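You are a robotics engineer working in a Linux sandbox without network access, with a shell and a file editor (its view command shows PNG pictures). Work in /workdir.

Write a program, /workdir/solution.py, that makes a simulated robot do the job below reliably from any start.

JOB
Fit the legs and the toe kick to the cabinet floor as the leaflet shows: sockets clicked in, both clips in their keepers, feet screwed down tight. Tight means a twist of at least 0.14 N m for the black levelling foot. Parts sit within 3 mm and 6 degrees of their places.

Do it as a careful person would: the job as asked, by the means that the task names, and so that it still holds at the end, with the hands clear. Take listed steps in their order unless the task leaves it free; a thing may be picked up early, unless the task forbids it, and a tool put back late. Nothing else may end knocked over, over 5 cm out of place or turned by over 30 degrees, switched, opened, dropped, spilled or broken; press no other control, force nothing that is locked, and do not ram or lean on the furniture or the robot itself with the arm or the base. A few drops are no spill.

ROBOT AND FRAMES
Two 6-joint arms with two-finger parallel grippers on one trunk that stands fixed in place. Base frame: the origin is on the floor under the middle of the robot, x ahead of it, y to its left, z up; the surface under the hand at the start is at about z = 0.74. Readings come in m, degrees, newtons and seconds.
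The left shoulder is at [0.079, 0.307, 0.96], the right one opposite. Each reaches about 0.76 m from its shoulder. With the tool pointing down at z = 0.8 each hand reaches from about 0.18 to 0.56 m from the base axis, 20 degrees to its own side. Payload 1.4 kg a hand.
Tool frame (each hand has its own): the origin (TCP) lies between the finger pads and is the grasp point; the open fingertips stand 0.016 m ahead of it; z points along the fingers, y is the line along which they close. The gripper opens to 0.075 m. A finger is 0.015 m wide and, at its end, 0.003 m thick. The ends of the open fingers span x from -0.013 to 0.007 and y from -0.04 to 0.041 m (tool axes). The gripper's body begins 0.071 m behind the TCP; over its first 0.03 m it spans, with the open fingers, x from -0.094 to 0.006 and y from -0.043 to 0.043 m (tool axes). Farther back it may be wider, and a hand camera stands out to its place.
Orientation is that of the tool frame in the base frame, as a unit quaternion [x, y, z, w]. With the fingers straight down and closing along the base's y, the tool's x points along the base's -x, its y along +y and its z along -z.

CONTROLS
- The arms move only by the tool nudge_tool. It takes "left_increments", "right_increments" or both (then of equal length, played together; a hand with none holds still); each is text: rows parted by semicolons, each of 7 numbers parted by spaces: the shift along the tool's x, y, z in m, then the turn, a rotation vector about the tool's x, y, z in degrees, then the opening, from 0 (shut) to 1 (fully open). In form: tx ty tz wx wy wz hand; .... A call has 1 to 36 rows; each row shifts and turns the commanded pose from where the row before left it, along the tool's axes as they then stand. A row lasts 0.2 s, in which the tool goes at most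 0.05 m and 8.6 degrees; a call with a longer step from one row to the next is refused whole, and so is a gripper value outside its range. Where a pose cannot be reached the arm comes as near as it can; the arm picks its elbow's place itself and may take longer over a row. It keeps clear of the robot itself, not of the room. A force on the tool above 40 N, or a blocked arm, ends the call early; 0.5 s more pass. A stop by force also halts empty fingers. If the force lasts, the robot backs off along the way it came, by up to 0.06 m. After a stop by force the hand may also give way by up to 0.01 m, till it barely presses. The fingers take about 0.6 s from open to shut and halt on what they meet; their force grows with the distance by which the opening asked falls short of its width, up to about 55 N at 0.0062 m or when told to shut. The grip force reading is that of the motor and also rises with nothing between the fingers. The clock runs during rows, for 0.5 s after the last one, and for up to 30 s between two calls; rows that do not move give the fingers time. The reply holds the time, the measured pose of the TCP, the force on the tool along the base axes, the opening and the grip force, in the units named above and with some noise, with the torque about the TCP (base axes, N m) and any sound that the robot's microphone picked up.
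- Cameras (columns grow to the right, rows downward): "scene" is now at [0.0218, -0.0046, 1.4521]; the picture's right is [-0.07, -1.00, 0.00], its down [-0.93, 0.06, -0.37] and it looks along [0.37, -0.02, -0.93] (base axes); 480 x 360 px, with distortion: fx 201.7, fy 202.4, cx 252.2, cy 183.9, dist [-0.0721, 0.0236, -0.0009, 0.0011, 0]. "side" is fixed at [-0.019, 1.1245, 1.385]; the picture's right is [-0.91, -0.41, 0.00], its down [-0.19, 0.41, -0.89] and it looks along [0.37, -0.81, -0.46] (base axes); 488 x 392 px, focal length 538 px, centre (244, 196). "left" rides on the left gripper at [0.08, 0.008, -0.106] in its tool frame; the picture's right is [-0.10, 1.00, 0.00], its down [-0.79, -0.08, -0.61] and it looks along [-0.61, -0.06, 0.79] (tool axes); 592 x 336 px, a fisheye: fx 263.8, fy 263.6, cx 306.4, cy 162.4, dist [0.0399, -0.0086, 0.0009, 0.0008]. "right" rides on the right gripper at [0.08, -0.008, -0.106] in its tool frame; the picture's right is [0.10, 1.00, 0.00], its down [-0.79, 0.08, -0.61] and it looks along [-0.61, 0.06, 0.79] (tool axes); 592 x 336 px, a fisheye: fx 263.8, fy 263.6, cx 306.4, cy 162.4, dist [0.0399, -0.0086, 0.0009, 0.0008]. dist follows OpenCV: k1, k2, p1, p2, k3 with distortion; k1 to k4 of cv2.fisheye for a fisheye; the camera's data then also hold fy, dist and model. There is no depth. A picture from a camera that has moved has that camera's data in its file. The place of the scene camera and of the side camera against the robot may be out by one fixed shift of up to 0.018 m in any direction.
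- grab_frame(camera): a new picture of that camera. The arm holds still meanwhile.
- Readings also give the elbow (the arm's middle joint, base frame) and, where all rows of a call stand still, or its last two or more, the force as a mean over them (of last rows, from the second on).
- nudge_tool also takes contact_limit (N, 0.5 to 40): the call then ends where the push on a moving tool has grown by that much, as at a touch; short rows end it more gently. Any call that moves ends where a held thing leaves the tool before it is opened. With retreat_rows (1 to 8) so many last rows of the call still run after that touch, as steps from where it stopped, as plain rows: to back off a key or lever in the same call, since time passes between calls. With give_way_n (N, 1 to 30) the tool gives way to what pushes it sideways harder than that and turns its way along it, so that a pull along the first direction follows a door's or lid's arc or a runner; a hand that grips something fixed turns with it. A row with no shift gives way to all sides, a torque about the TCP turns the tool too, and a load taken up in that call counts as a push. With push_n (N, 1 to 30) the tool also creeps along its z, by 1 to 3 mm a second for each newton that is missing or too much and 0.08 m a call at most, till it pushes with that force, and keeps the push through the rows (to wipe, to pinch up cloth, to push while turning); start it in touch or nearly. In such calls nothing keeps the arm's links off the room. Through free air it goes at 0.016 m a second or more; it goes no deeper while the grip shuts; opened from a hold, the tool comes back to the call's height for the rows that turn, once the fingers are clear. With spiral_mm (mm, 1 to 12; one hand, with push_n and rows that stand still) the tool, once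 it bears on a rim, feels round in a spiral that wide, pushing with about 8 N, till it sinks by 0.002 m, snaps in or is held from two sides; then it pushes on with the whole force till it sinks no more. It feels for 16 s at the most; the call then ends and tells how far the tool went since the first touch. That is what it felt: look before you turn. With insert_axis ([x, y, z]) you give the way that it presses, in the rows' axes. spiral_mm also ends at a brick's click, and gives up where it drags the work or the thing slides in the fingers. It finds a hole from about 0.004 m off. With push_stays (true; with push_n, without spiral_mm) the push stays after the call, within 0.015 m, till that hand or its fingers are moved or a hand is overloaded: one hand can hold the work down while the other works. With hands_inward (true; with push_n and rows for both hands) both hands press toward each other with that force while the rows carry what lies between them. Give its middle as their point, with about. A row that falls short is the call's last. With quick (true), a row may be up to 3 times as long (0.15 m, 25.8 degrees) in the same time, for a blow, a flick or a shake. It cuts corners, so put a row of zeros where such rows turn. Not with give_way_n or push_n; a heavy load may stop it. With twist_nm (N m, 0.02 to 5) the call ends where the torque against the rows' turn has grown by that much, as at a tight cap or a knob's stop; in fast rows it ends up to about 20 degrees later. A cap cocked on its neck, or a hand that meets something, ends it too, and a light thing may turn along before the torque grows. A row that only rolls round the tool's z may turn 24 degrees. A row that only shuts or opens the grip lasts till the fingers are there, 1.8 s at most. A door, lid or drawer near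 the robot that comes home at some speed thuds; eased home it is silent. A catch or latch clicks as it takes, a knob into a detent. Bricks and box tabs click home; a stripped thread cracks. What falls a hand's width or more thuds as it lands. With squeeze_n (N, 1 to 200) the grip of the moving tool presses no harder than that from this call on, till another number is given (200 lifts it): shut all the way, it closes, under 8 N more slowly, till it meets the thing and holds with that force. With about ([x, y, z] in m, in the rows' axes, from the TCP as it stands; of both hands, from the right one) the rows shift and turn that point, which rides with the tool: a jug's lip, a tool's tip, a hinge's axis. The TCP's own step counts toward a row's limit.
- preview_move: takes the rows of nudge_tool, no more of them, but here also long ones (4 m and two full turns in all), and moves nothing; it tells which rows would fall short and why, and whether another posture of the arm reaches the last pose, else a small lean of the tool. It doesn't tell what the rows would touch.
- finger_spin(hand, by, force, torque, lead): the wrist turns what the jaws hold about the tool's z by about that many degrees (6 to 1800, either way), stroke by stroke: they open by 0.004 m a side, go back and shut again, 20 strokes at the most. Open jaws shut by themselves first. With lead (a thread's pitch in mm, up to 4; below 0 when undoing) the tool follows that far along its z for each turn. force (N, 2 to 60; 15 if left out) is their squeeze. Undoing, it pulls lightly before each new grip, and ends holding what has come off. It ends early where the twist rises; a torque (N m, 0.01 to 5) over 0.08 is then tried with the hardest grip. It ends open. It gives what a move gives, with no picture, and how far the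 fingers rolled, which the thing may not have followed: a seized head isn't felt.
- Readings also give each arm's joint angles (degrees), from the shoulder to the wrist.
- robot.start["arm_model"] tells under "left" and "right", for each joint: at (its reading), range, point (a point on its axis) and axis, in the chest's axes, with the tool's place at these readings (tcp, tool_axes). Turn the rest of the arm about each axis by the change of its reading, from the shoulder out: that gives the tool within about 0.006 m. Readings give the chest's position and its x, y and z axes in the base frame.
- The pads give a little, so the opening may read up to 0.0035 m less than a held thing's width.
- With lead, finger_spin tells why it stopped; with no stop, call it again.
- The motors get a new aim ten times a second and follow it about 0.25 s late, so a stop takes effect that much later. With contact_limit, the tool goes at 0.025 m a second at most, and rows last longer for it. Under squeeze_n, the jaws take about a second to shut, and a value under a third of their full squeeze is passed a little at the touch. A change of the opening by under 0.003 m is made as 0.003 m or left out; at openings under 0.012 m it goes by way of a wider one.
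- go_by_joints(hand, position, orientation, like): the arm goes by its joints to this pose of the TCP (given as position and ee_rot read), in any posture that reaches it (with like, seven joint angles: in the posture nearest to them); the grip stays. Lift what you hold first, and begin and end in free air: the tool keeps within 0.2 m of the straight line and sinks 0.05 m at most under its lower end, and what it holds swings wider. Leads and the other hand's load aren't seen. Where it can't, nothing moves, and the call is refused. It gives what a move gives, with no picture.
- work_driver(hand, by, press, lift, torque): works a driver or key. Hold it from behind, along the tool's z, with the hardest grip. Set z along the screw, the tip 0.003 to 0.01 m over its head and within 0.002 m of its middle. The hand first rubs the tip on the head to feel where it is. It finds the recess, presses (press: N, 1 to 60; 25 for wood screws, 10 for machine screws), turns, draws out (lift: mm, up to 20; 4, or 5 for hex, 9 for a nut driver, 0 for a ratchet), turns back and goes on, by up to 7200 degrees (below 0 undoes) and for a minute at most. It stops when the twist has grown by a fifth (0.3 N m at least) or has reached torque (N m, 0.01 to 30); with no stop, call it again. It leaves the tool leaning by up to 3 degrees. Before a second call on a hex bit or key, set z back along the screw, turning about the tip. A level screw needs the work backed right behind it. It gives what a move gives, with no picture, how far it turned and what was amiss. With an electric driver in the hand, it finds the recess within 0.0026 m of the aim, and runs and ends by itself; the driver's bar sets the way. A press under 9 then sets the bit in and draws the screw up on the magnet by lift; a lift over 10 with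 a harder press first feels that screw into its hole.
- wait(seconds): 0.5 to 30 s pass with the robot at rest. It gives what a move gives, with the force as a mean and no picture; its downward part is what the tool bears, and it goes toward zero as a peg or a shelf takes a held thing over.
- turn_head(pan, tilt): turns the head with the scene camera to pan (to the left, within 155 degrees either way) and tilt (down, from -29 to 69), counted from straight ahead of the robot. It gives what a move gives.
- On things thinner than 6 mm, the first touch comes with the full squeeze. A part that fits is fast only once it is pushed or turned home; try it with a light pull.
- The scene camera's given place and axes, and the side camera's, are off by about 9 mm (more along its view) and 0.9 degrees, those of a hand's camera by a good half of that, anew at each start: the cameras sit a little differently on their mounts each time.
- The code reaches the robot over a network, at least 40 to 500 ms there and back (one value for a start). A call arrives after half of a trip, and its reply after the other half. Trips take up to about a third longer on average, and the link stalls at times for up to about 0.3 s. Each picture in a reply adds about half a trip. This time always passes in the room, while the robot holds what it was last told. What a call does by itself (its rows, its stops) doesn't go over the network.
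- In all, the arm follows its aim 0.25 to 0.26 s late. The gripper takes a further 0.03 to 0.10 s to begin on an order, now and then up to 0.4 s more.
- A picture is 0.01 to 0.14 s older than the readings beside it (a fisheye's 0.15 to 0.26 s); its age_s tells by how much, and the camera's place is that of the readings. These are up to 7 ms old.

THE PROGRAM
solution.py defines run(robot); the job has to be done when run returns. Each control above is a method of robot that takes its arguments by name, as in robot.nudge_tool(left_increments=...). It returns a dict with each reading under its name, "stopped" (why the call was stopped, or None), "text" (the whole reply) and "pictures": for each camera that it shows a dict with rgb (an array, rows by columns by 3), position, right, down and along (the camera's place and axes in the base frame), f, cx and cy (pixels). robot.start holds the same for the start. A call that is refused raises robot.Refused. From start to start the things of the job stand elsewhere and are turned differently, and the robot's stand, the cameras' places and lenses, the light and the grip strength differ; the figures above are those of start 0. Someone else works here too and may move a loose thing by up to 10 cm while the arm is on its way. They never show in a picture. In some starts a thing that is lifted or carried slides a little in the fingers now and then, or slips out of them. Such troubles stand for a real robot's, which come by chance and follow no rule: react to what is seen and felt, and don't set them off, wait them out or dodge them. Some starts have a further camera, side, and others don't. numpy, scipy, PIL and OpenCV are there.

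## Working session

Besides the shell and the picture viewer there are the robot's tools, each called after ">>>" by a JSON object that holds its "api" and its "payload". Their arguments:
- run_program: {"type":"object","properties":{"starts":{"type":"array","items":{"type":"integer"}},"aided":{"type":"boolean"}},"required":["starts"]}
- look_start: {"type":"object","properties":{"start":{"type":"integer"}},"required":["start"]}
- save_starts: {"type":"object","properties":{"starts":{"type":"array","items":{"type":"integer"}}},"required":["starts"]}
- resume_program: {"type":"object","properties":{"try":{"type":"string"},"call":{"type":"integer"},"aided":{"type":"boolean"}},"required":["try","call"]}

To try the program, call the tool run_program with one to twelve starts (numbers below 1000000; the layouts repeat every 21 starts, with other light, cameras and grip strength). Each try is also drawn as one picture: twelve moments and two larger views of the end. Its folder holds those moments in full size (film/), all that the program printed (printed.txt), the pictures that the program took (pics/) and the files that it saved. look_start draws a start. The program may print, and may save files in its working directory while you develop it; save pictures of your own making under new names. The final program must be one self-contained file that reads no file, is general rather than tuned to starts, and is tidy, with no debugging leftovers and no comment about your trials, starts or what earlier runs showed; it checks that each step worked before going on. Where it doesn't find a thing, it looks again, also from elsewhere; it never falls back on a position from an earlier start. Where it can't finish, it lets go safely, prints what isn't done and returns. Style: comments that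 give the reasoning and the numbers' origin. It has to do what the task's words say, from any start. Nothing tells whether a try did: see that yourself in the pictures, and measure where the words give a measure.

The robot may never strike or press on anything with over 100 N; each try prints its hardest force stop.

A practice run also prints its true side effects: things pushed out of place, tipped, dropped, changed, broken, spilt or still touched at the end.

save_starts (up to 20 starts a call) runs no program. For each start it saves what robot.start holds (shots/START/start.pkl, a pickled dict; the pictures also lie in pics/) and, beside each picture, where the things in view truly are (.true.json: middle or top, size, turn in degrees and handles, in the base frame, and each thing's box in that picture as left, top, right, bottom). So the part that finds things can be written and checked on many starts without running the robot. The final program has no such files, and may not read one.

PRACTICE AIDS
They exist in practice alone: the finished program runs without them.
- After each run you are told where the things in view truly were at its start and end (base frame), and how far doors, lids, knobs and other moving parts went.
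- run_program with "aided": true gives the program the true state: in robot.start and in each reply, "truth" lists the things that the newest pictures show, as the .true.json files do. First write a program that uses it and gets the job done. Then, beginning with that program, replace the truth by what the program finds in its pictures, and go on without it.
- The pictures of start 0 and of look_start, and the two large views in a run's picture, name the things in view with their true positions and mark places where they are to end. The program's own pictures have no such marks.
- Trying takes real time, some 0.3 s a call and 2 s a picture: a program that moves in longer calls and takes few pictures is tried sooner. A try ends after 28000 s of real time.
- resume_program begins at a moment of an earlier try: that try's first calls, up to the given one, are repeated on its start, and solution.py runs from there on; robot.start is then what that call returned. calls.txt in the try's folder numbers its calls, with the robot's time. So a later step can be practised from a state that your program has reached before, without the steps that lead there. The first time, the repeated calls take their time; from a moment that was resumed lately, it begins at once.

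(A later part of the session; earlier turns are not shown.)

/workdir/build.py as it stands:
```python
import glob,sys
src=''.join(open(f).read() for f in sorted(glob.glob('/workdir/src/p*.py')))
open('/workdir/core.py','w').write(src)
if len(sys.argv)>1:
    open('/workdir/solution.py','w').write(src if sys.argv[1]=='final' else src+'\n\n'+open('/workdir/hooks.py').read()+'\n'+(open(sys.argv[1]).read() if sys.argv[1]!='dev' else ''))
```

>>> {"api": "run_program", "payload": {"starts": [234,235,236,237,238,239,240,241]}}

```text
start 234: the program ran to its end; ended at 2562 s after 1164 calls; force stops 0; side effects: none; picture: runs/079_start234/film.png
truly, at the start (base frame, m): cabinet floor panel middle [0.46, 0.04, 0.749], turned -90.0 degrees; grey cabinet leg middle [0.554, 0.307, 0.779], turned 77.0 degrees; grey cabinet leg middle [0.638, 0.191, 0.779], turned -94.0 degrees; grey cabinet leg middle [0.382, -0.33, 0.779], turned -45.0 degrees; grey cabinet leg middle [0.525, -0.431, 0.779], turned 146.0 degrees; blue toe kick clip middle [0.649, 0.358, 0.75], turned -92.0 degrees; blue toe kick clip middle [0.502, -0.347, 0.75], turned 95.0 degrees; brown toe kick board middle [0.256, 0.048, 0.782], turned 82.0 degrees; black leg socket middle [0.288, -0.215, 0.756], turned 146.0 degrees; black levelling foot middle [0.269, 0.315, 0.755], turned 24.0 degrees; black leg socket middle [0.716, -0.294, 0.756], turned 66.0 degrees; black levelling foot middle [0.437, 0.541, 0.755], turned 172.0 degrees; black leg socket middle [0.51, -0.235, 0.759], turned -90.0 degrees; black levelling foot middle [0.62, 0.5, 0.755], turned 180.0 degrees; black leg socket middle [0.59, -0.235, 0.759], turned -90.0 degrees; black levelling foot middle [0.375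, 0.312, 0.755], turned -97.0 degrees
truly, at the end (base frame, m): cabinet floor panel middle [0.46, 0.04, 0.749], turned -90.0 degrees; grey cabinet leg middle [0.54, 0.17, 0.803], turned 90.0 degrees; grey cabinet leg middle [0.415, -0.09, 0.803], turned 180.0 degrees; grey cabinet leg middle [0.415, 0.17, 0.803], turned 90.0 degrees; grey cabinet leg middle [0.54, -0.09, 0.803], turned 180.0 degrees; blue toe kick clip middle [0.404, -0.091, 0.79], turned -88.0 degrees; blue toe kick clip middle [0.405, 0.169, 0.79], turned -90.0 degrees; brown toe kick board middle [0.366, 0.038, 0.8], turned -90.0 degrees; black leg socket middle [0.415, 0.17, 0.764], turned 90.0 degrees; black levelling foot middle [0.415, 0.17, 0.843], turned 39.0 degrees; black leg socket middle [0.415, -0.09, 0.764], turned 90.0 degrees; black levelling foot middle [0.54, 0.17, 0.843], turned 112.0 degrees; black leg socket middle [0.54, -0.09, 0.764], turned -90.0 degrees; black levelling foot middle [0.415, -0.09, 0.843], turned -57.0 degrees; black leg socket middle [0.54, 0.17, 0.764], turned -90.0 degrees; black levelling foot middle [0.54, -0.09, 0.843], turned 128.0 degrees
Setback: the socket slipped out of the fingers.
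Setback: the clip slipped out of the fingers.
Setback: the foot slipped out of the fingers.

start 235: the program ran to its end; ended at 2448 s after 1115 calls; force stops 0; side effects: none; picture: runs/079_start235/film.png
truly, at the start (base frame, m): cabinet floor panel middle [0.47, -0.078, 0.749], turned -92.0 degrees; grey cabinet leg middle [0.342, 0.158, 0.779], turned 172.0 degrees; grey cabinet leg middle [0.415, 0.426, 0.779], turned -68.0 degrees; grey cabinet leg middle [0.285, -0.37, 0.779], turned -99.0 degrees; grey cabinet leg middle [0.736, -0.221, 0.779], turned -172.0 degrees; blue toe kick clip middle [0.622, 0.169, 0.75], turned -58.0 degrees; blue toe kick clip middle [0.506, -0.489, 0.75], turned -89.0 degrees; brown toe kick board middle [0.264, 0.043, 0.782], turned 81.0 degrees; black leg socket middle [0.384, -0.51, 0.756], turned -84.0 degrees; black levelling foot middle [0.388, 0.363, 0.755], turned -83.0 degrees; black leg socket middle [0.51, -0.564, 0.756], turned 163.0 degrees; black levelling foot middle [0.471, 0.208, 0.755], turned -146.0 degrees; black leg socket middle [0.274, -0.21, 0.756], turned 54.0 degrees; black levelling foot middle [0.58, 0.429, 0.755], turned 70.0 degrees; black leg socket middle [0.6, -0.388, 0.756], turned -165.0 degrees; black levelling foot middle [0.379, 0.216, 0.755], turned 177.0 degrees
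truly, at the end (base frame, m): cabinet floor panel middle [0.47, -0.078, 0.749], turned -92.0 degrees; grey cabinet leg middle [0.429, 0.054, 0.803], turned 178.0 degrees; grey cabinet leg middle [0.554, 0.049, 0.803], turned -93.0 degrees; grey cabinet leg middle [0.545, -0.211, 0.803], turned -93.0 degrees; grey cabinet leg middle [0.42, -0.207, 0.803], turned -91.0 degrees; blue toe kick clip middle [0.409, -0.206, 0.79], turned -92.0 degrees; blue toe kick clip middle [0.418, 0.054, 0.79], turned -92.0 degrees; brown toe kick board middle [0.376, -0.075, 0.8], turned -92.0 degrees; black leg socket middle [0.554, 0.049, 0.764], turned -92.0 degrees; black levelling foot middle [0.429, 0.054, 0.843], turned -24.0 degrees; black leg socket middle [0.429, 0.053, 0.764], turned -92.0 degrees; black levelling foot middle [0.554, 0.049, 0.843], turned -164.0 degrees; black leg socket middle [0.545, -0.211, 0.764], turned 88.0 degrees; black levelling foot middle [0.42, -0.207, 0.843], turned -52.0 degrees; black leg socket middle [0.42, -0.206, 0.764], turned -92.0 degrees; black levelling foot middle [0.545, -0.211, 0.843], turned 115.0 degrees

start 236: the program ran to its end; ended at 3250 s after 1569 calls; force stops 0; side effects: none; picture: runs/079_start236/film.png
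truly, at the start (base frame, m): cabinet floor panel middle [0.514, 0.037, 0.749], turned -91.0 degrees; grey cabinet leg middle [0.317, 0.207, 0.779], turned 151.0 degrees; grey cabinet leg middle [0.517, 0.341, 0.779], turned -138.0 degrees; grey cabinet leg middle [0.666, -0.434, 0.779], turned -156.0 degrees; grey cabinet leg middle [0.348, -0.379, 0.779], turned -131.0 degrees; blue toe kick clip middle [0.628, 0.34, 0.75], turned 174.0 degrees; blue toe kick clip middle [0.439, -0.329, 0.75], turned -101.0 degrees; brown toe kick board middle [0.308, -0.136, 0.782], turned 96.0 degrees; black leg socket middle [0.689, -0.145, 0.756], turned 125.0 degrees; black levelling foot middle [0.338, 0.321, 0.755], turned 39.0 degrees; black leg socket middle [0.712, -0.312, 0.756], turned -3.0 degrees; black levelling foot middle [0.619, 0.535, 0.755], turned 108.0 degrees; black leg socket middle [0.56, -0.235, 0.759], turned -90.0 degrees; black levelling foot middle [0.565, 0.462, 0.757], turned -22.0 degrees; black leg socket middle [0.793, -0.238, 0.756], turned 17.0 degrees; black levelling foot middle [0.42, 0.323, 0.755], turned -64.0 degrees
truly, at the end (base frame, m): cabinet floor panel middle [0.514, 0.037, 0.749], turned -91.0 degrees; grey cabinet leg middle [0.47, 0.167, 0.803], turned 180.0 degrees; grey cabinet leg middle [0.595, 0.166, 0.803], turned -180.0 degrees; grey cabinet leg middle [0.467, -0.093, 0.803], turned -89.0 degrees; grey cabinet leg middle [0.592, -0.094, 0.803], turned -180.0 degrees; blue toe kick clip middle [0.455, -0.093, 0.79], turned -89.0 degrees; blue toe kick clip middle [0.459, 0.167, 0.79], turned -89.0 degrees; brown toe kick board middle [0.419, 0.036, 0.8], turned -91.0 degrees; black leg socket middle [0.47, 0.167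, 0.764], turned -91.0 degrees; black levelling foot middle [0.592, -0.094, 0.843], turned -66.0 degrees; black leg socket middle [0.592, -0.094, 0.764], turned 89.0 degrees; black levelling foot middle [0.467, -0.093, 0.843], turned 32.0 degrees; black leg socket middle [0.595, 0.166, 0.764], turned 89.0 degrees; black levelling foot middle [0.47, 0.167, 0.843], turned -123.0 degrees; black leg socket middle [0.467, -0.093, 0.764], turned 89.0 degrees; black levelling foot middle [0.595, 0.166, 0.843], turned -93.0 degrees
Setback: the clip's tongue does not go into its keeper.
Setback: the clip's tongue does not go into its keeper.

start 237: the program ran to its end; ended at 2120 s after 977 calls; force stops 0; side effects: none; picture: runs/079_start237/film.png
truly, at the start (base frame, m): cabinet floor panel middle [0.449, 0.066, 0.749], turned -84.0 degrees; grey cabinet leg middle [0.308, 0.504, 0.779], turned -161.0 degrees; grey cabinet leg middle [0.635, 0.217, 0.779], turned 165.0 degrees; grey cabinet leg middle [0.548, -0.34, 0.779], turned -89.0 degrees; grey cabinet leg middle [0.495, -0.338, 0.779], turned 83.0 degrees; blue toe kick clip middle [0.384, 0.53, 0.75], turned -20.0 degrees; blue toe kick clip middle [0.679, -0.271, 0.75], turned -64.0 degrees; brown toe kick board middle [0.251, 0.051, 0.782], turned -86.0 degrees; black leg socket middle [0.299, -0.219, 0.756], turned 86.0 degrees; black levelling foot middle [0.58, 0.532, 0.755], turned 174.0 degrees; black leg socket middle [0.43, -0.235, 0.759], turned -90.0 degrees; black levelling foot middle [0.344, 0.343, 0.755], turned -129.0 degrees; black leg socket middle [0.436, -0.458, 0.756], turned -7.0 degrees; black levelling foot middle [0.713, 0.291, 0.755], turned -1.0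 degrees; black leg socket middle [0.658, -0.409, 0.756], turned -94.0 degrees; black levelling foot middle [0.648, 0.409, 0.755], turned -46.0 degrees
truly, at the end (base frame, m): cabinet floor panel middle [0.449, 0.066, 0.749], turned -84.0 degrees; grey cabinet leg middle [0.516, 0.204, 0.803], turned -173.0 degrees; grey cabinet leg middle [0.392, 0.191, 0.803], turned -174.0 degrees; grey cabinet leg middle [0.418, -0.068, 0.803], turned -84.0 degrees; grey cabinet leg middle [0.542, -0.055, 0.803], turned 96.0 degrees; blue toe kick clip middle [0.407, -0.069, 0.79], turned -85.0 degrees; blue toe kick clip middle [0.381, 0.19, 0.79], turned -83.0 degrees; brown toe kick board middle [0.356, 0.056, 0.8], turned -84.0 degrees; black leg socket middle [0.516, 0.204, 0.764], turned 96.0 degrees; black levelling foot middle [0.542, -0.055, 0.843], turned 106.0 degrees; black leg socket middle [0.542, -0.055, 0.764], turned -84.0 degrees; black levelling foot middle [0.516, 0.204, 0.843], turned 162.0 degrees; black leg socket middle [0.418, -0.068, 0.764], turned 96.0 degrees; black levelling foot middle [0.392, 0.191, 0.843], turned -131.0 degrees; black leg socket middle [0.392, 0.191, 0.764], turned 96.0 degrees; black levelling foot middle [0.418, -0.068, 0.843], turned -100.0 degrees

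start 238: the program ran to its end; ended at 2419 s after 1137 calls; force stops 0; side effects: none; picture: runs/079_start238/film.png
truly, at the start (base frame, m): cabinet floor panel middle [0.466, -0.081, 0.749], turned -89.0 degrees; grey cabinet leg middle [0.522, 0.386, 0.779], turned -20.0 degrees; grey cabinet leg middle [0.439, 0.226, 0.779], turned -111.0 degrees; grey cabinet leg middle [0.312, -0.528, 0.779], turned -60.0 degrees; grey cabinet leg middle [0.511, -0.45, 0.779], turned -61.0 degrees; blue toe kick clip middle [0.549, 0.169, 0.75], turned -73.0 degrees; blue toe kick clip middle [0.682, -0.356, 0.75], turned 88.0 degrees; brown toe kick board middle [0.283, 0.071, 0.782], turned -94.0 degrees; black leg socket middle [0.35, -0.335, 0.759], turned -90.0 degrees; black levelling foot middle [0.529, 0.271, 0.757], turned -135.0 degrees; black leg socket middle [0.262, -0.369, 0.756], turned 44.0 degrees; black levelling foot middle [0.336, 0.409, 0.755], turned 138.0 degrees; black leg socket middle [0.413, -0.592, 0.756], turned -106.0 degrees; black levelling foot middle [0.662, 0.231, 0.755], turned 120.0 degrees; black leg socket middle [0.59, -0.335, 0.759], turned -90.0 degrees; black levelling foot middle [0.612, 0.43, 0.755], turned 105.0 degrees
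truly, at the end (base frame, m): cabinet floor panel middle [0.466, -0.081, 0.749], turned -89.0 degrees; grey cabinet leg middle [0.419, 0.048, 0.803], turned -90.0 degrees; grey cabinet leg middle [0.544, 0.05, 0.803], turned -89.0 degrees; grey cabinet leg middle [0.547, -0.21, 0.803], turned 1.0 degrees; grey cabinet leg middle [0.422, -0.212, 0.803], turned 1.0 degrees; blue toe kick clip middle [0.411, -0.211, 0.79], turned -91.0 degrees; blue toe kick clip middle [0.408, 0.049, 0.79], turned -91.0 degrees; brown toe kick board middle [0.371, -0.08, 0.8], turned -89.0 degrees; black leg socket middle [0.422, -0.211, 0.764], turned -89.0 degrees; black levelling foot middle [0.544, 0.05, 0.843], turned -112.0 degrees; black leg socket middle [0.544, 0.05, 0.764], turned 91.0 degrees; black levelling foot middle [0.547, -0.21, 0.843], turned -27.0 degrees; black leg socket middle [0.547, -0.21, 0.764], turned -90.0 degrees; black levelling foot middle [0.422, -0.212, 0.843], turned -122.0 degrees; black leg socket middle [0.419, 0.049, 0.764], turned -90.0 degrees; black levelling foot middle [0.419, 0.048, 0.843], turned 60.0 degrees
Setback: the fingers closed to 0.000 m on the foot.

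start 239: the program ran to its end; ended at 1885 s after 918 calls; force stops 0; side effects: none; picture: runs/079_start239/film.png
truly, at the start (base frame, m): cabinet floor panel middle [0.403, 0.046, 0.749], turned -87.0 degrees; grey cabinet leg middle [0.653, 0.304, 0.779], turned 82.0 degrees; grey cabinet leg middle [0.483, 0.287, 0.779], turned 0.0 degrees; grey cabinet leg middle [0.315, -0.308, 0.779], turned -42.0 degrees; grey cabinet leg middle [0.583, -0.434, 0.779], turned -74.0 degrees; blue toe kick clip middle [0.476, 0.552, 0.75], turned -121.0 degrees; blue toe kick clip middle [0.653, -0.281, 0.75], turned -158.0 degrees; brown toe kick board middle [0.207, 0.035, 0.782], turned 92.0 degrees; black leg socket middle [0.344, -0.399, 0.756], turned -43.0 degrees; black levelling foot middle [0.408, 0.413, 0.76], turned -31.0 degrees; black leg socket middle [0.38, -0.235, 0.759], turned -90.0 degrees; black levelling foot middle [0.565, 0.298, 0.755], turned 109.0 degrees; black leg socket middle [0.235, -0.357, 0.756], turned -167.0 degrees; black levelling foot middle [0.293, 0.301, 0.755], turned -144.0 degrees; black leg socket middle [0.493, -0.409, 0.756], turned 3.0 degrees; black levelling foot middle [0.581, 0.148, 0.755], turned 26.0 degrees
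truly, at the end (base frame, m): cabinet floor panel middle [0.403, 0.046, 0.749], turned -87.0 degrees; grey cabinet leg middle [0.352, 0.173, 0.803], turned 4.0 degrees; grey cabinet leg middle [0.476, 0.179, 0.803], turned 3.0 degrees; grey cabinet leg middle [0.489, -0.08, 0.803], turned 2.0 degrees; grey cabinet leg middle [0.364, -0.086, 0.803], turned 3.0 degrees; blue toe kick clip middle [0.353, -0.087, 0.79], turned -88.0 degrees; blue toe kick clip middle [0.341, 0.173, 0.79], turned -87.0 degrees; brown toe kick board middle [0.309, 0.042, 0.8], turned -88.0 degrees; black leg socket middle [0.476, 0.179, 0.764], turned -87.0 degrees; black levelling foot middle [0.476, 0.179, 0.843], turned -45.0 degrees; black leg socket middle [0.489, -0.08, 0.764], turned -87.0 degrees; black levelling foot middle [0.489, -0.08, 0.843], turned 51.0 degrees; black leg socket middle [0.352, 0.174, 0.764], turned -87.0 degrees; black levelling foot middle [0.364, -0.086, 0.843], turned -126.0 degrees; black leg socket middle [0.364, -0.086, 0.764], turned 92.0 degrees; black levelling foot middle [0.352, 0.173, 0.843], turned 29.0 degrees

start 240: the program ran to its end; ended at 2428 s after 1152 calls; force stops 0; side effects: none; picture: runs/079_start240/film.png
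truly, at the start (base frame, m): cabinet floor panel middle [0.489, -0.064, 0.749], turned -93.0 degrees; grey cabinet leg middle [0.296, 0.422, 0.779], turned 70.0 degrees; grey cabinet leg middle [0.627, 0.233, 0.779], turned 75.0 degrees; grey cabinet leg middle [0.722, -0.457, 0.779], turned -126.0 degrees; grey cabinet leg middle [0.629, -0.391, 0.779], turned 84.0 degrees; blue toe kick clip middle [0.44, 0.215, 0.75], turned -2.0 degrees; blue toe kick clip middle [0.464, -0.461, 0.75], turned -7.0 degrees; brown toe kick board middle [0.288, -0.013, 0.782], turned -95.0 degrees; black leg socket middle [0.342, -0.317, 0.756], turned -136.0 degrees; black levelling foot middle [0.468, 0.313, 0.76], turned 44.0 degrees; black leg socket middle [0.48, -0.335, 0.759], turned -90.0 degrees; black levelling foot middle [0.318, 0.241, 0.755], turned 116.0 degrees; black leg socket middle [0.314, -0.474, 0.756], turned -92.0 degrees; black levelling foot middle [0.513, 0.448, 0.755], turned 165.0 degrees; black leg socket middle [0.493, -0.578, 0.756], turned -17.0 degrees; black levelling foot middle [0.726, 0.293, 0.755], turned 103.0 degrees
truly, at the end (base frame, m): cabinet floor panel middle [0.489, -0.064, 0.749], turned -93.0 degrees; grey cabinet leg middle [0.451, 0.068, 0.803], turned -2.0 degrees; grey cabinet leg middle [0.576, 0.062, 0.803], turned 87.0 degrees; grey cabinet leg middle [0.438, -0.192, 0.803], turned -94.0 degrees; grey cabinet leg middle [0.562, -0.198, 0.803], turned 87.0 degrees; blue toe kick clip middle [0.44, 0.068, 0.79], turned -93.0 degrees; blue toe kick clip middle [0.426, -0.191, 0.79], turned -93.0 degrees; brown toe kick board middle [0.395, -0.06, 0.8], turned -93.0 degrees; black leg socket middle [0.576, 0.062, 0.764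], turned 87.0 degrees; black levelling foot middle [0.451, 0.068, 0.843], turned -3.0 degrees; black leg socket middle [0.562, -0.198, 0.764], turned -93.0 degrees; black levelling foot middle [0.562, -0.198, 0.843], turned 98.0 degrees; black leg socket middle [0.437, -0.192, 0.764], turned -93.0 degrees; black levelling foot middle [0.576, 0.062, 0.843], turned 102.0 degrees; black leg socket middle [0.451, 0.068, 0.764], turned 87.0 degrees; black levelling foot middle [0.438, -0.192, 0.843], turned -96.0 degrees

start 241: the program ran to its end; ended at 2516 s after 1319 calls; force stops 0; side effects: none; picture: runs/079_start241/film.png
truly, at the start (base frame, m): cabinet floor panel middle [0.508, 0.037, 0.749], turned -94.0 degrees; grey cabinet leg middle [0.275, 0.303, 0.779], turned -87.0 degrees; grey cabinet leg middle [0.543, 0.533, 0.779], turned 93.0 degrees; grey cabinet leg middle [0.353, -0.387, 0.779], turned 34.0 degrees; grey cabinet leg middle [0.333, -0.296, 0.779], turned 0.0 degrees; blue toe kick clip middle [0.627, 0.299, 0.75], turned 28.0 degrees; blue toe kick clip middle [0.523, -0.354, 0.75], turned -127.0 degrees; brown toe kick board middle [0.332, 0.145, 0.782], turned -92.0 degrees; black leg socket middle [0.288, -0.197, 0.756], turned -89.0 degrees; black levelling foot middle [0.436, 0.51, 0.755], turned 25.0 degrees; black leg socket middle [0.48, -0.235, 0.759], turned -90.0 degrees; black levelling foot middle [0.713, 0.307, 0.755], turned -102.0 degrees; black leg socket middle [0.692, -0.328, 0.756], turned -88.0 degrees; black levelling foot middle [0.418, 0.292, 0.755], turned 43.0 degrees; black leg socket middle [0.605, -0.491, 0.756], turned 31.0 degrees; black levelling foot middle [0.56, 0.371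, 0.757], turned 108.0 degrees
truly, at the end (base frame, m): cabinet floor panel middle [0.508, 0.037, 0.749], turned -94.0 degrees; grey cabinet leg middle [0.472, 0.17, 0.803], turned -93.0 degrees; grey cabinet leg middle [0.596, 0.162, 0.803], turned 86.0 degrees; grey cabinet leg middle [0.579, -0.098, 0.803], turned -5.0 degrees; grey cabinet leg middle [0.453, -0.089, 0.803], turned -4.0 degrees; blue toe kick clip middle [0.461, 0.171, 0.79], turned -93.0 degrees; blue toe kick clip middle [0.443, -0.088, 0.79], turned -94.0 degrees; brown toe kick board middle [0.414, 0.043, 0.8], turned -94.0 degrees; black leg socket middle [0.472, 0.17, 0.764], turned -94.0 degrees; black levelling foot middle [0.472, 0.17, 0.843], turned -53.0 degrees; black leg socket middle [0.596, 0.161, 0.764], turned 86.0 degrees; black levelling foot middle [0.453, -0.089, 0.843], turned 105.0 degrees; black leg socket middle [0.454, -0.089, 0.764], turned -94.0 degrees; black levelling foot middle [0.579, -0.098, 0.843], turned -98.0 degrees; black leg socket middle [0.578, -0.098, 0.764], turned 86.0 degrees; black levelling foot middle [0.596, 0.162, 0.843], turned 143.0 degrees
```

```bash
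cd /workdir && ls runs/079_start236 | grep -v "gz$"; grep -E "^ *[0-9]+ (==|!!|>>|plan)" runs/079_start236/log.txt | awk '/STEP toe/{f=1} /STEP foot/{f=0} f' | cut -c1-210 | head -120
```

```text
calls.txt
film
film.png
log.txt
pics
printed.txt
solution.py
 686 == STEP toe kick [413.  39.] call 422 t870 cpu131
 687 plan toe kick [ 307 -135  783] right c4.0 g139 w0.0 lean7 room5 roll-113 -> lean8 room8 roll43 [413  39 758] final 0.1s
 690 plan toe kick [ 308 -134  783] right c4.0 g139 w0.0 lean8 room4 roll-114 -> lean8 room8 roll43 [412  39 758] final 0.0s
 694 >> grasped toe kick w15.9 call 432
 704 >> watch 63 q0.85 [ 6.  -1.3 20.1] [ 0.1 -0.8 -0.1] no truth
 708 >> watch 64 q0.88 [-1.  -1.4  8. ] [-0.1  0.2  0.3] no truth
 726 >> check_board [-3.4 -0.3 -0.3] [-0.2  0.  -0.2] no truth
 726 plan toe kick [419  43 800] left c1.2 g123 w0.0 lean0 room20 roll-50 -> lean0 room20 roll-49 [412  39 758] final 0.0s
 732 plan toe kick [419  43 800] left c1.2 g123 w0.0 lean0 room20 roll-50 -> lean0 room20 roll-49 [413  39 758] final 0.0s
 736 >> grasped toe kick w15.9 call 462
 738 >> watch 68 q0.74 [-4.8 -0.9  2.2] [-0.  -0.  -0.6] no truth
 742 >> watch 69 q0.78 [ 0.6 -0.1  5.8] [-0.2 -0.2  0. ] no truth
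 760 >> check_board [-0.1  0.6 -0.2] [-0.2 -0.   0.5] no truth
 760 plan toe kick [420  39 800] left c1.2 g123 w0.0 lean0 room19 roll-49 -> lean0 room20 roll-49 [412  39 758] final 0.0s
 765 plan toe kick [419  39 800] left c1.2 g123 w0.0 lean0 room20 roll-49 -> lean0 room20 roll-49 [412  39 758] final 0.0s
 769 >> grasped toe kick w15.9 call 492
 771 >> watch 73 q0.73 [-0.   1.7  4.1] [ 0.1 -0.1  0.4] no truth
 772 >> watch 74 q0.72 [0.1 1.7 4.3] [ 0.2 -0.1  0.1] no truth
 793 >> check_board [ 0.   0.7 -0.3] [-0.2 -0.   0.4] no truth
 793 plan toe kick [420  39 800] left c1.2 g123 w0.0 lean0 room19 roll-49 -> lean0 room20 roll-49 [412  39 758] final 0.0s
 798 plan toe kick [419  39 800] left c1.2 g123 w0.0 lean0 room19 roll-49 -> lean0 room20 roll-49 [412  39 758] final 0.0s
 801 >> grasped toe kick w15.9 call 522
 803 >> watch 78 q0.73 [-0.6  1.6  3.7] [ 0.2  0.2 -0.1] no truth
 805 >> watch 79 q0.73 [-0.6  1.7  4.1] [0.2 0.1 0.1] no truth
 831 >> check_board [ 1.3  0.3 -0.1] [-0.2 -0.   0.5] no truth
 831 == result toe kick True [ 1.3  0.3 -0.1] [-0.2 -0.   0.5] no truth
 831 == STEP clip [469. 168.] call 549 t1138 cpu158
 832 plan clip [627 339 752] left c10.3 g59 w0.5 lean30 room11 roll54 -> lean30 room16 roll100 [300 180 740] STAGE 1.3s
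 843 plan clip [ 438 -328  751] right c9.2 g103 w0.5 lean0 room24 roll-35 -> lean0 room23 roll95 [320   0 740] STAGE 1.4s
 853 plan clip [ 439 -328  750] right c8.3 g103 w0.5 lean0 room24 roll-36 -> lean0 room23 roll95 [320   0 740] STAGE 3.5s
 856 >> grasped clip w40.8 call 562
 864 >> watch 85 q0.79 [ -90.4 -147.6  -12.6] [  -0.4   -2.  -178.4] no truth
 867 >> lower 764.7:0.7 763.0:1.3 762.1:0.5 760.6:4.9 [ -88.7 -144.9  -39.1] [   0.6    1.3 -176.5]
 868 plan clip [333   0 749] left c2.9 g471 w0.5 lean1 room27 roll-91 -> lean0 room22 roll44 [469 168 780] final 0.1s
 875 plan clip [332  -1 750] left c2.9 g471 w0.5 lean0 room29 roll-89 -> lean0 room22 roll44 [469 168 780] final 0.1s
 879 >> grasped clip w41.0 call 585
 888 >> watch 87 q0.62 [-1.2 -1.8 89.5] [-0.4 -0.2  0.2] no truth
 893 >> watch 88 q0.58 [-1.5 -0.1 68.3] [0.5 1.3 2.3] no truth
 903 >>   work 595 [-3.7  0.9 51.8] [0.2 1.2 0.8] F [-3.5  1.6  0.1] T [-0.01, 0.0, -0.02] w41.0
 904 >>   work 596 [-0.  -1.3 17.6] [0.1 0.5 0.6] F [-1.  -0.4  1.2] T [-0.03, 0.04, -0.05] w40.8
 907 >>   work 597 [0.5 2.1 3.3] [0.6 0.2 1.5] F [0.6 1.  9.6] T [0.16, -0.11, 0.08] w40.8
 908 >>   work 598 [ 0.4  2.1 11.4] [0.5 0.4 1.3] F [ 2.9 -0.8 -2.4] T [-0.03, -0.05, 0.01] w40.8
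 910 >>   work 599 [-0.7  1.2  3. ] [0.8 0.5 2.8] F [-2.5 -0.4 10.4] T [0.19, -0.19, 0.01] w40.8
 911 >>   work 600 [ 0.   0.8 10.2] [0.7 0.6 2.6] F [ 1.7 -0.1 -2. ] T [0.0, -0.01, -0.03] w40.8
 912 >>   work 601 [-0.4  1.8  5.6] [ 0.9  0.5 -0.6] F [ 1.7  1.  13.7] T [0.16, 0.46, -0.05] w40.8
 913 >>   work 602 [-0.9  1.2 11.4] [ 1.3  0.4 -0.4] F [ 3.6 -0.8 -2.8] T [-0.02, -0.03, -0.03] w40.8
 915 >>   work 603 [-1.1  2.9  3.6] [0.2 0.6 1.2] F [ 0.4  0.6 11. ] T [0.21, -0.07, 0.09] w40.8
 917 >>   work 604 [-1.1  3.5  9.9] [0.1 0.6 1.2] F [ 1.6 -0.5 -3.3] T [0.01, -0.07, -0.02] w40.8
 919 >>   work 605 [-2.2  2.   3.3] [0.7 0.6 4.3] F [-2.4  0.7 11.5] T [0.2, -0.21, 0.0] w40.8
 920 >>   work 606 [-2.1  2.7 12. ] [0.5 0.7 4.3] F [ 4.8 -1.3 -1.8] T [0.02, -0.05, -0.04] w40.8
 922 >>   work 607 [-1.2  2.3  4.8] [ 0.2  0.2 -2.6] F [ 4.5  0.5 14.4] T [0.22, 0.41, -0.05] w40.8
 923 >>   work 608 [-1.3  2.4 11. ] [ 0.5  0.4 -2.6] F [-0.1  0.7 -3.3] T [-0.04, -0.08, 0.04] w40.8
 923 !! TROUBLE the clip's tongue does not go into its keeper call 608 pic 88 attempt step fit_clip
 925 plan clip [462 170 801] left c1.4 g0 w0.8 lean2 room19 roll29 -> lean2 room19 roll29 [500 280 746] STAGE 0.4s
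 931 >> watch 90 q0.67 [-112.6   28.    -7.1] [-11.1  -6.5   1. ] no truth
 939 >> lower 766.5:0.0 765.4:0.0 764.4:1.5 761.9:0.8 759.9:1.9 759.5:5.6 [-113.    29.4  -40.2] [-0.1  0.   0.9]
 944 == STEP toe kick [413.  39.] call 625 t1313 cpu176
 956 >> check_board [ 1.   0.2 -0.3] [-0.2 -0.   0.5] no truth
 956 == result toe kick True [ 1.   0.2 -0.3] [-0.2 -0.   0.5] no truth
 956 == STEP clip [469. 168.] call 632 t1334 cpu181
 957 plan clip [490 279 751] left c2.5 g288 w0.0 lean8 room24 roll3 -> lean7 room25 roll17 [469 168 780] final 0.0s
 963 plan clip [487 284 752] left c2.5 g288 w0.0 lean8 room24 roll1 -> lean7 room25 roll17 [469 168 780] final 0.1s
 966 >> grasped clip w40.8 call 641
 970 >> watch 95 q0.70 [-0.5  1.6 88.7] [ 0.8 -0.3  1.2] no truth
 975 >> watch 96 q0.54 [-1.  -0.4 69.6] [-1.1  0.7  1.3] no truth
 985 >>   work 653 [-4.1 -1.6 51.9] [0.2 0.8 0.7] F [ 1.5 -0.5  1.5] T [0.04, 0.02, 0.0] w40.8
 987 >>   work 654 [-1.5 -0.8 19.9] [-0.   0.4  0.5] F [0.  0.  0.7] T [0.02, 0.05, 0.0] w40.8
 988 >>   work 655 [-0.9  1.   4.2] [1.1 0.2 0.4] F [ 1.1 -0.1  8.5] T [0.07, 0.3, -0.04] w40.8
 990 >>   work 656 [-0.1  2.2 13.1] [0.8 0.2 0.4] F [ 1.5 -0.7 -1.6] T [-0.01, -0.05, -0.04] w40.8
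 991 >>   work 657 [-1.1  1.   3. ] [1.2 0.1 2.1] F [-0.3 -0.3  8. ] T [0.02, -0.1, -0.05] w40.8
 992 >>   work 658 [-0.7  2.1 11.7] [1.2 0.1 2.2] F [ 1.8  0.4 -3.5] T [0.0, -0.07, 0.01] w40.8
 995 >>   work 659 [-1.1  1.7  4.1] [ 1.3  0.  -1. ] F [-2.6  0.8  8.9] T [0.1, 0.29, 0.05] w40.8
 996 >>   work 660 [-0.1  2.3 12.3] [ 1.3  0.  -1.1] F [ 2.5 -0.5 -2.4] T [-0.08, -0.06, 0.04] w40.8
 998 >>   work 661 [-1.7  2.1  3.5] [ 0.2  0.3 -0.1] F [-0.9  0.4  9. ] T [0.09, 0.21, -0.03] w40.8
 999 >>   work 662 [-1.1  3.7 12.9] [ 0.3  0.2 -0.1] F [ 4.9 -0.8 -1.7] T [-0.03, 0.01, -0.03] w40.8
1001 >>   work 663 [-2.2  2.2  3.2] [0.9 0.4 3.9] F [ 1.1 -1.1 12.3] T [0.07, -0.19, -0.09] w40.8
1002 >>   work 664 [-0.7  3.4 11.7] [0.8 0.4 3.9] F [ 0.1  0.3 -3. ] T [-0.04, -0.04, -0.04] w40.8
1004 >>   work 665 [-1.4  2.1  3.3] [ 0.9  0.4 -2.7] F [-2.9  1.1  8.7] T [0.0, 0.01, 0.02] w40.8
1006 >>   work 666 [-1.5  4.  12.8] [ 0.9  0.2 -2.7] F [ 0.6 -0.6 -2.8] T [-0.02, -0.06, 0.05] w40.8
1006 !! TROUBLE the clip's tongue does not go into its keeper call 666 pic 96 attempt step fit_clip
1008 plan clip [462 170 801] left c1.3 g0 w0.8 lean8 room24 roll1 -> lean8 room24 roll1 [500 280 746] STAGE 0.4s
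1013 >> watch 98 q0.74 [-115.4   31.9   -3.2] [-12.8  -0.7   0.4] no truth
1021 >> lower 767.2:1.2 766.1:2.1 763.8:2.1 761.5:0.8 760.5:3.3 759.8:7.4 [-112.1   29.6  -41.2] [ 0.3  0.1 -0.1]
1026 == STEP toe kick [413.  39.] call 683 t1432 cpu188
1039 >> check_board [ 1.1  0.3 -0. ] [-0.2 -0.   0.5] no truth
1039 == result toe kick True [ 1.1  0.3 -0. ] [-0.2 -0.   0.5] no truth
1039 == STEP clip [469. 168.] call 693 t1456 cpu194
1039 plan clip [490 279 750] left c3.1 g103 w0.5 lean0 room19 roll-26 -> lean0 room19 roll-12 [469 168 780] final 0.1s
1044 plan clip [488 279 751] left c3.1 g103 w0.5 lean0 room19 roll-26 -> lean0 room19 roll-11 [469 169 780] final 0.1s
1047 >> grasped clip w40.8 call 702
1051 >> watch 104 q0.53 [-0.   1.4 87.8] [-1.4 -0.8  0. ] no truth
1057 >> watch 105 q0.54 [-0.8  1.1 71.1] [ 0.9 -0.   1.7] no truth
1071 >>   work 716 [-0.4  1.3 52.2] [0.3 0.4 0.7] F [-0.1 -0.8  0.6] T [0.01, 0.01, 0.0] w40.8
1072 >>   work 717 [-2.2 -0.5 19.3] [0.2 0.4 0.8] F [-0.3 -0.6  1.7] T [-0.01, 0.03, 0.0] w40.8
1074 >>   work 718 [-0.1 -1.5  0.9] [-0.1  0.1  0.7] F [-4.9  1.6  3.4] T [-0.07, -0.05, -0.01] w40.8
1079 >> measure 106 True q0.62 [-0.2 -0.8  2.8] [0.8 0.9 1.4] no truth
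1079 == result clip True [-0.2 -0.8  2.8] [0.8 0.9 1.4] no truth
1079 == STEP toe kick [412.  39.] call 723 t1517 cpu199
1091 >> check_board [ 1.1  0.3 -0.1] [-0.2 -0.   0.5] no truth
1091 plan toe kick [419  38 800] left c1.2 g123 w0.0 lean0 room19 roll-49 -> lean0 room20 roll-49 [412  40 758] final 0.0s
1097 plan toe kick [418  38 799] left c1.2 g123 w0.0 lean0 room19 roll-49 -> lean0 room20 roll-49 [412  39 758] final 0.0s
1102 >> grasped toe kick w15.9 call 741
1105 >> watch 110 q0.66 [3.2 2.8 5.6] [-0.3 -0.1  0.6] no truth
1114 >> watch 111 q0.69 [ 0.4 -0.3  4.8] [ 0.  -0.2  0.2] no truth
1143 >> check_board [ 0.9  0.1 -0.1] [-0.2  0.  -0.6] no truth
1143 == result toe kick True [ 0.9  0.1 -0.1] [-0.2  0.  -0.6] no truth
1143 == STEP clip [468. 169.] call 768 t1613 cpu211
1149 >> measure 114 True q0.81 [-1.   0.6  3.6] [ 0.6  2.1 -0. ] no truth
1149 == result clip True [-1.   0.6  3.6] [ 0.6  2.1 -0. ] no truth
1149 == STEP clip [465. -91.] call 772 t1627 cpu212
1151 plan clip [630 341 750] left c10.4 g59 w0.5 lean30 room11 roll52 -> lean30 room29 roll-16 [ 320 -100  740] STAGE 1.5s
1160 plan clip [628 343 750] left c10.4 g59 w0.5 lean30 room11 roll52 -> lean30 room29 roll-16 [ 320 -100  740] STAGE 1.6s
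1166 >> grasped clip w40.8 call 783
1174 >> watch 116 q0.83 [   8.8 -155.4  -14.8] [  0.1   0.2 135.1] no truth
1182 >> lower 767.0:2.3 764.6:0.1 762.4:1.4 759.5:1.9 759.1:6.0 [   9.5 -146.5  -40.6] [ -0.3  -0.  135.1]
1185 plan clip [ 326 -106  747] right c7.4 g287 w0.0 lean0 room23 roll89 -> lean0 room30 roll13 [ 380 -400  740] STAGE 1.3s
1193 plan clip [ 325 -106  751] right c3.2 g288 w0.0 lean8 room22 roll96 -> lean7 room16 roll-28 [465 -91 780] final 0.1s
1197 >> grasped clip w40.8 call 806
1203 >> watch 118 q0.71 [-0.9 -5.5 84.5] [ 0.1 -0.   0.1] no truth
1209 >> watch 119 q0.61 [ 0. -0. 70.] [ 0.3 -0.5  1.2] no truth
```

```bash
cd /workdir && grep -B14 -A3 "!! TROUBLE" runs/079_start238/log.txt | cut -c1-200
```

```text
1172 picture 100 left call 839
1172   learn panel_in q0.63 s0.63 n222 [ 2.1 -1.4 -3. ] [-0.2  0.1 -0.1] off [ 0.5  1.  -0.7 -2.1 -1.8  1. ] None
1173   see True q0.53 s0.52 n53 c0.87 [-1.3  0.3 -1.6] [-0.1 -1.8  0.1] foot [299   3 784] t2
1173 >> watch 100 q0.53 [  42.2 -121.1  -59.5] [ 1.5 -1.1 -0.3] no truth
1178   settle 2 [-1.   1.  -2.3] [0.5 0.1 0.2] F2
1183 >> lower 778.5:1.9 775.8:0.7 773.9:1.5 770.7:0.9 769.8:2.2 769.7:5.0 [  47.3 -117.1  -87.6] [ 0.8 -0.7 -0.6]
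1185 plan foot [301  -1 754] right c1.6 g24 w0.0 lean1 room23 roll95 -> lean0 room24 roll-10 [ 422 -214  827] final 0.1s
1191 picture 101 right call 853
1191   learn panel_in q0.85 s0.85 n60 [-0.4 -0.4 -0.5] [-0.1 -0.  -0.1] off [-0.2  0.4 -0.1 -1.4  0.6 -1.9] None
1191   see True q0.70 s0.68 n82 c0.83 [7.1 0.8 3.1] [ 0.9  1.8 -0. ] foot [307  -6 757] t2
1194   add socket [190  11 754] t31
1194 plan foot [307  -6 757] right c2.1 g24 w0.0 lean0 room22 roll96 -> lean0 room24 roll-10 [ 422 -214  827] final 0.1s
1196   settle 1 [ 0.   0.7 -0. ] [ 0.7  0.4 -0.9] F2
1197   settle 2 [-0.1 -1.2 -0.2] [-0.5  0.3  0. ] F3
1198 !! TROUBLE the fingers closed to 0.000 m on the foot call 858 pic 101 attempt step fit_foot bring carry_out grasp close_on
1198 CHECKPOINT  858
1202 picture 102 scene call 862
1202   learn panel_in q0.93 s0.93 n498 [-0.4 -0.7  0. ] [-0.   0.2  0.1] off  None
```

```bash
cd /workdir; cat runs/0[4-7]*/printed.txt | grep Setback | sed 's/[0-9.]\+ m/X m/; s/[0-9]\+ N/X N/' | cut -c1-110 | sort | uniq -c | sort -rn | head -50; echo; grep -l "toe kick slipped" runs/*/printed.txt runs/*/log.txt; ls -d runs/0[4-7]* | wc -l
```

```text
     35 Setback: no clip can be taken.
     20 Setback: no foot can be taken.
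     18 Setback: there is no way to put the clip aside.
     18 Setback: no socket can be taken.
     14 Setback: no clip is to be found.
     12 Setback: the fingers closed to X m on the foot.
     11 Setback: the foot slipped out of the fingers.
     11 Setback: no leg can be taken.
     11 Setback: no free way for the left hand.
     10 Setback: no leg is to be found.
      8 Setback: the socket slipped out of the fingers.
      8 Setback: the fingers closed to X m on the socket.
      7 Setback: the left hand has met something.
      6 Setback: the clip is not in its place.
      6 Setback: a socket is no longer where it was.
      5 Setback: there is no way to put the socket aside.
      5 Setback: there is no way to put the leg aside.
      5 Setback: the panel is not where it was.
      5 Setback: the clip slipped out of the fingers.
      5 Setback: a toe kick is no longer where it was.
      4 Setback: the socket does not find its seat.
      4 Setback: the leg slipped out of the fingers.
      4 Setback: the clip's tongue does not go into its keeper.
      3 Setback: there is no way to put the foot aside.
      3 Setback: the left arm was stopped on its way: out of reach.
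      3 Setback: no toe kick is to be found.
      3 Setback: no socket is to be found.
      2 Setback: the right hand has met something.
      2 Setback: the fingers closed to X m on the clip.
      2 Setback: no good view of a foot.
      2 Setback: as the foot sits in the fingers, it cannot be fitted.
      2 Setback: a foot is no longer where it was.
      2 Setback: a clip is no longer where it was.
      1 Setback: the toe kick slipped out of the fingers.
      1 Setback: the toe kick does not come to stand in its place.
      1 Setback: the right arm was stopped on its way: stopped in row 3 (right hand): the force on the tool passed its
      1 Setback: the right arm was stopped on its way: stopped in row 17 (right hand): the force on the tool passed it
      1 Setback: the right arm was stopped on its way: out of reach.
      1 Setback: the panel does not go back to its place.
      1 Setback: the leg is not in the fingers as it should be.
      1 Setback: the left arm was stopped on its way: stopped in row 6 (left hand): the force on the tool passed its l
      1 Setback: the left arm was stopped on its way: stopped in row 17 (left hand): the force on the tool passed its 
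      1 Setback: the foot is not in its place.
      1 Setback: the foot does not come tight.
      1 Setback: the fingers do not get to the socket.
      1 Setback: the fingers do not get down to the foot.
      1 Setback: as the socket sits in the fingers, it cannot be fitted.
      1 Setback: as the leg sits in the fingers, it cannot be fitted.

runs/048_start112/printed.txt
runs/048_start112/log.txt
116
```

```bash
cd /workdir && cat runs/048_start112/printed.txt; grep -B12 -A14 "toe kick slipped" runs/048_start112/log.txt | cut -c1-220
```

```text
Setback: the toe kick slipped out of the fingers.
Setback: the clip slipped out of the fingers.
Setback: the foot slipped out of the fingers.
Setback: the fingers closed to 0.000 m on the foot.
Setback: a foot is no longer where it was.
Setback: the fingers closed to 0.034 m on the foot.
Setback: the fingers closed to 0.000 m on the foot.
ld,*a,**k))
                                                          ~^^^^^^^^^^^^
  File "solution.py", line 2839, in _
    if Dev.troubles>=MAX_TROUBLES: raise TooMany('too many troubles')
                                   ^^^^^^^^^^^^^^^^^^^^^^^^^^^^^^^^^^
<run_path>.TooMany: too many troubles

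 410 CHECKPOINT  278
 410 == STEP toe kick [366. -83.] call 278 t572 cpu53
 410 plan toe kick [283  68 783] right c1.0 g138 w0.0 lean0 room18 roll27 -> lean0 room27 roll53 [366 -83 758] final 0.1s
 416 picture 49 right call 282
 416   learn panel_in q0.73 s0.73 n215 [ 0.  -1.5  0. ] [-0.1 -0.  -0. ] off [-0.1  0.7 -0.3 -1.4  0.6 -2. ] panel err [-1.  -1.4 -0.2] -0.5
 416   see True q0.71 s0.70 n468 c0.93 [-0.4  0.2  1.1] [ 0.  -0.  -0.1] toe kick [ 1 -3  2] y0 t0/0 d0.24
 416   see True q0.80 s0.79 n73 c1.00 [0.1 0.  0.8] [ 0.2  0.6 -0.5] clip [-3 -3  2] y0 t1/0 d0.41
 417 plan toe kick [284  68 784] right c1.0 g138 w0.0 lean0 room18 roll27 -> lean0 room27 roll53 [365 -83 758] final 0.0s
 420   settle 3 [-0.1 -1.5 -0.9] [-0.2  0.   0. ] F2
 420   settle 1 [0.3 1.2 0.2] [ 0.3 -0.1  0.2] F3
 422 >> grasped toe kick w17.0 call 289
 423   call 290 nudge_tool {} stopped in row 1 (right hand): the held thing left the tool; the commanded pose is now the measured one
 423 !! TROUBLE the toe kick slipped out of the fingers call 290 pic 49 attempt step fit_board place_board bring carry_out travel follow send
 423 CHECKPOINT  290
 426 picture 50 scene call 293
 427   learn panel_in q0.92 s0.92 n408 [-0.2 -0.2 -0.3] [-0.   0.1  0.1] off  panel err [-1.2 -1.1 -0.3] -0.5
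 429   add toe kick [ 2 -1  0] y-1 t2/0 d0.76
 429 CHECKPOINT  293
 429 == STEP toe kick [365. -83.] call 293 t609 cpu57
 429 plan toe kick [285  74 788] left c2.1 g125 w0.0 lean17 room21 roll-52 -> lean15 room15 roll-40 [365 -83 758] final 0.0s
 433 picture 51 left call 296
 433   learn panel_in q0.88 s0.87 n308 [-0.2 -1.8 -1.7] [-0.6 -0.1  0.2] off [ 0.4  0.6 -0.4 -2.1 -1.9  1.2] panel err [-1.2 -1.6 -0.3] -0.4
 433   see True q0.70 s0.69 n432 c0.42 [-0.   1.1  0.7] [-0.  -0.   0.5] toe kick [ 1 -2  1] y-0 t0/0 d0.25
 434 plan toe kick [285  73 783] left c2.1 g125 w0.0 lean15 room21 roll-50 -> lean15 room15 roll-39 [365 -84 758] final 0.0s
 436   settle 1 [1.8 0.8 0.2] [ 0.7 -1.1 -0.3] F1
 436   settle 1 [-0.9  1.1 -0.3] [0.2 0.3 0.2] F2
 438 >> grasped toe kick w15.8 call 301
```

```bash
cd /workdir && python3 build.py final && cp solution.py tmp/final_080.py && python3 -m py_compile solution.py
```

```text
(no output)
```

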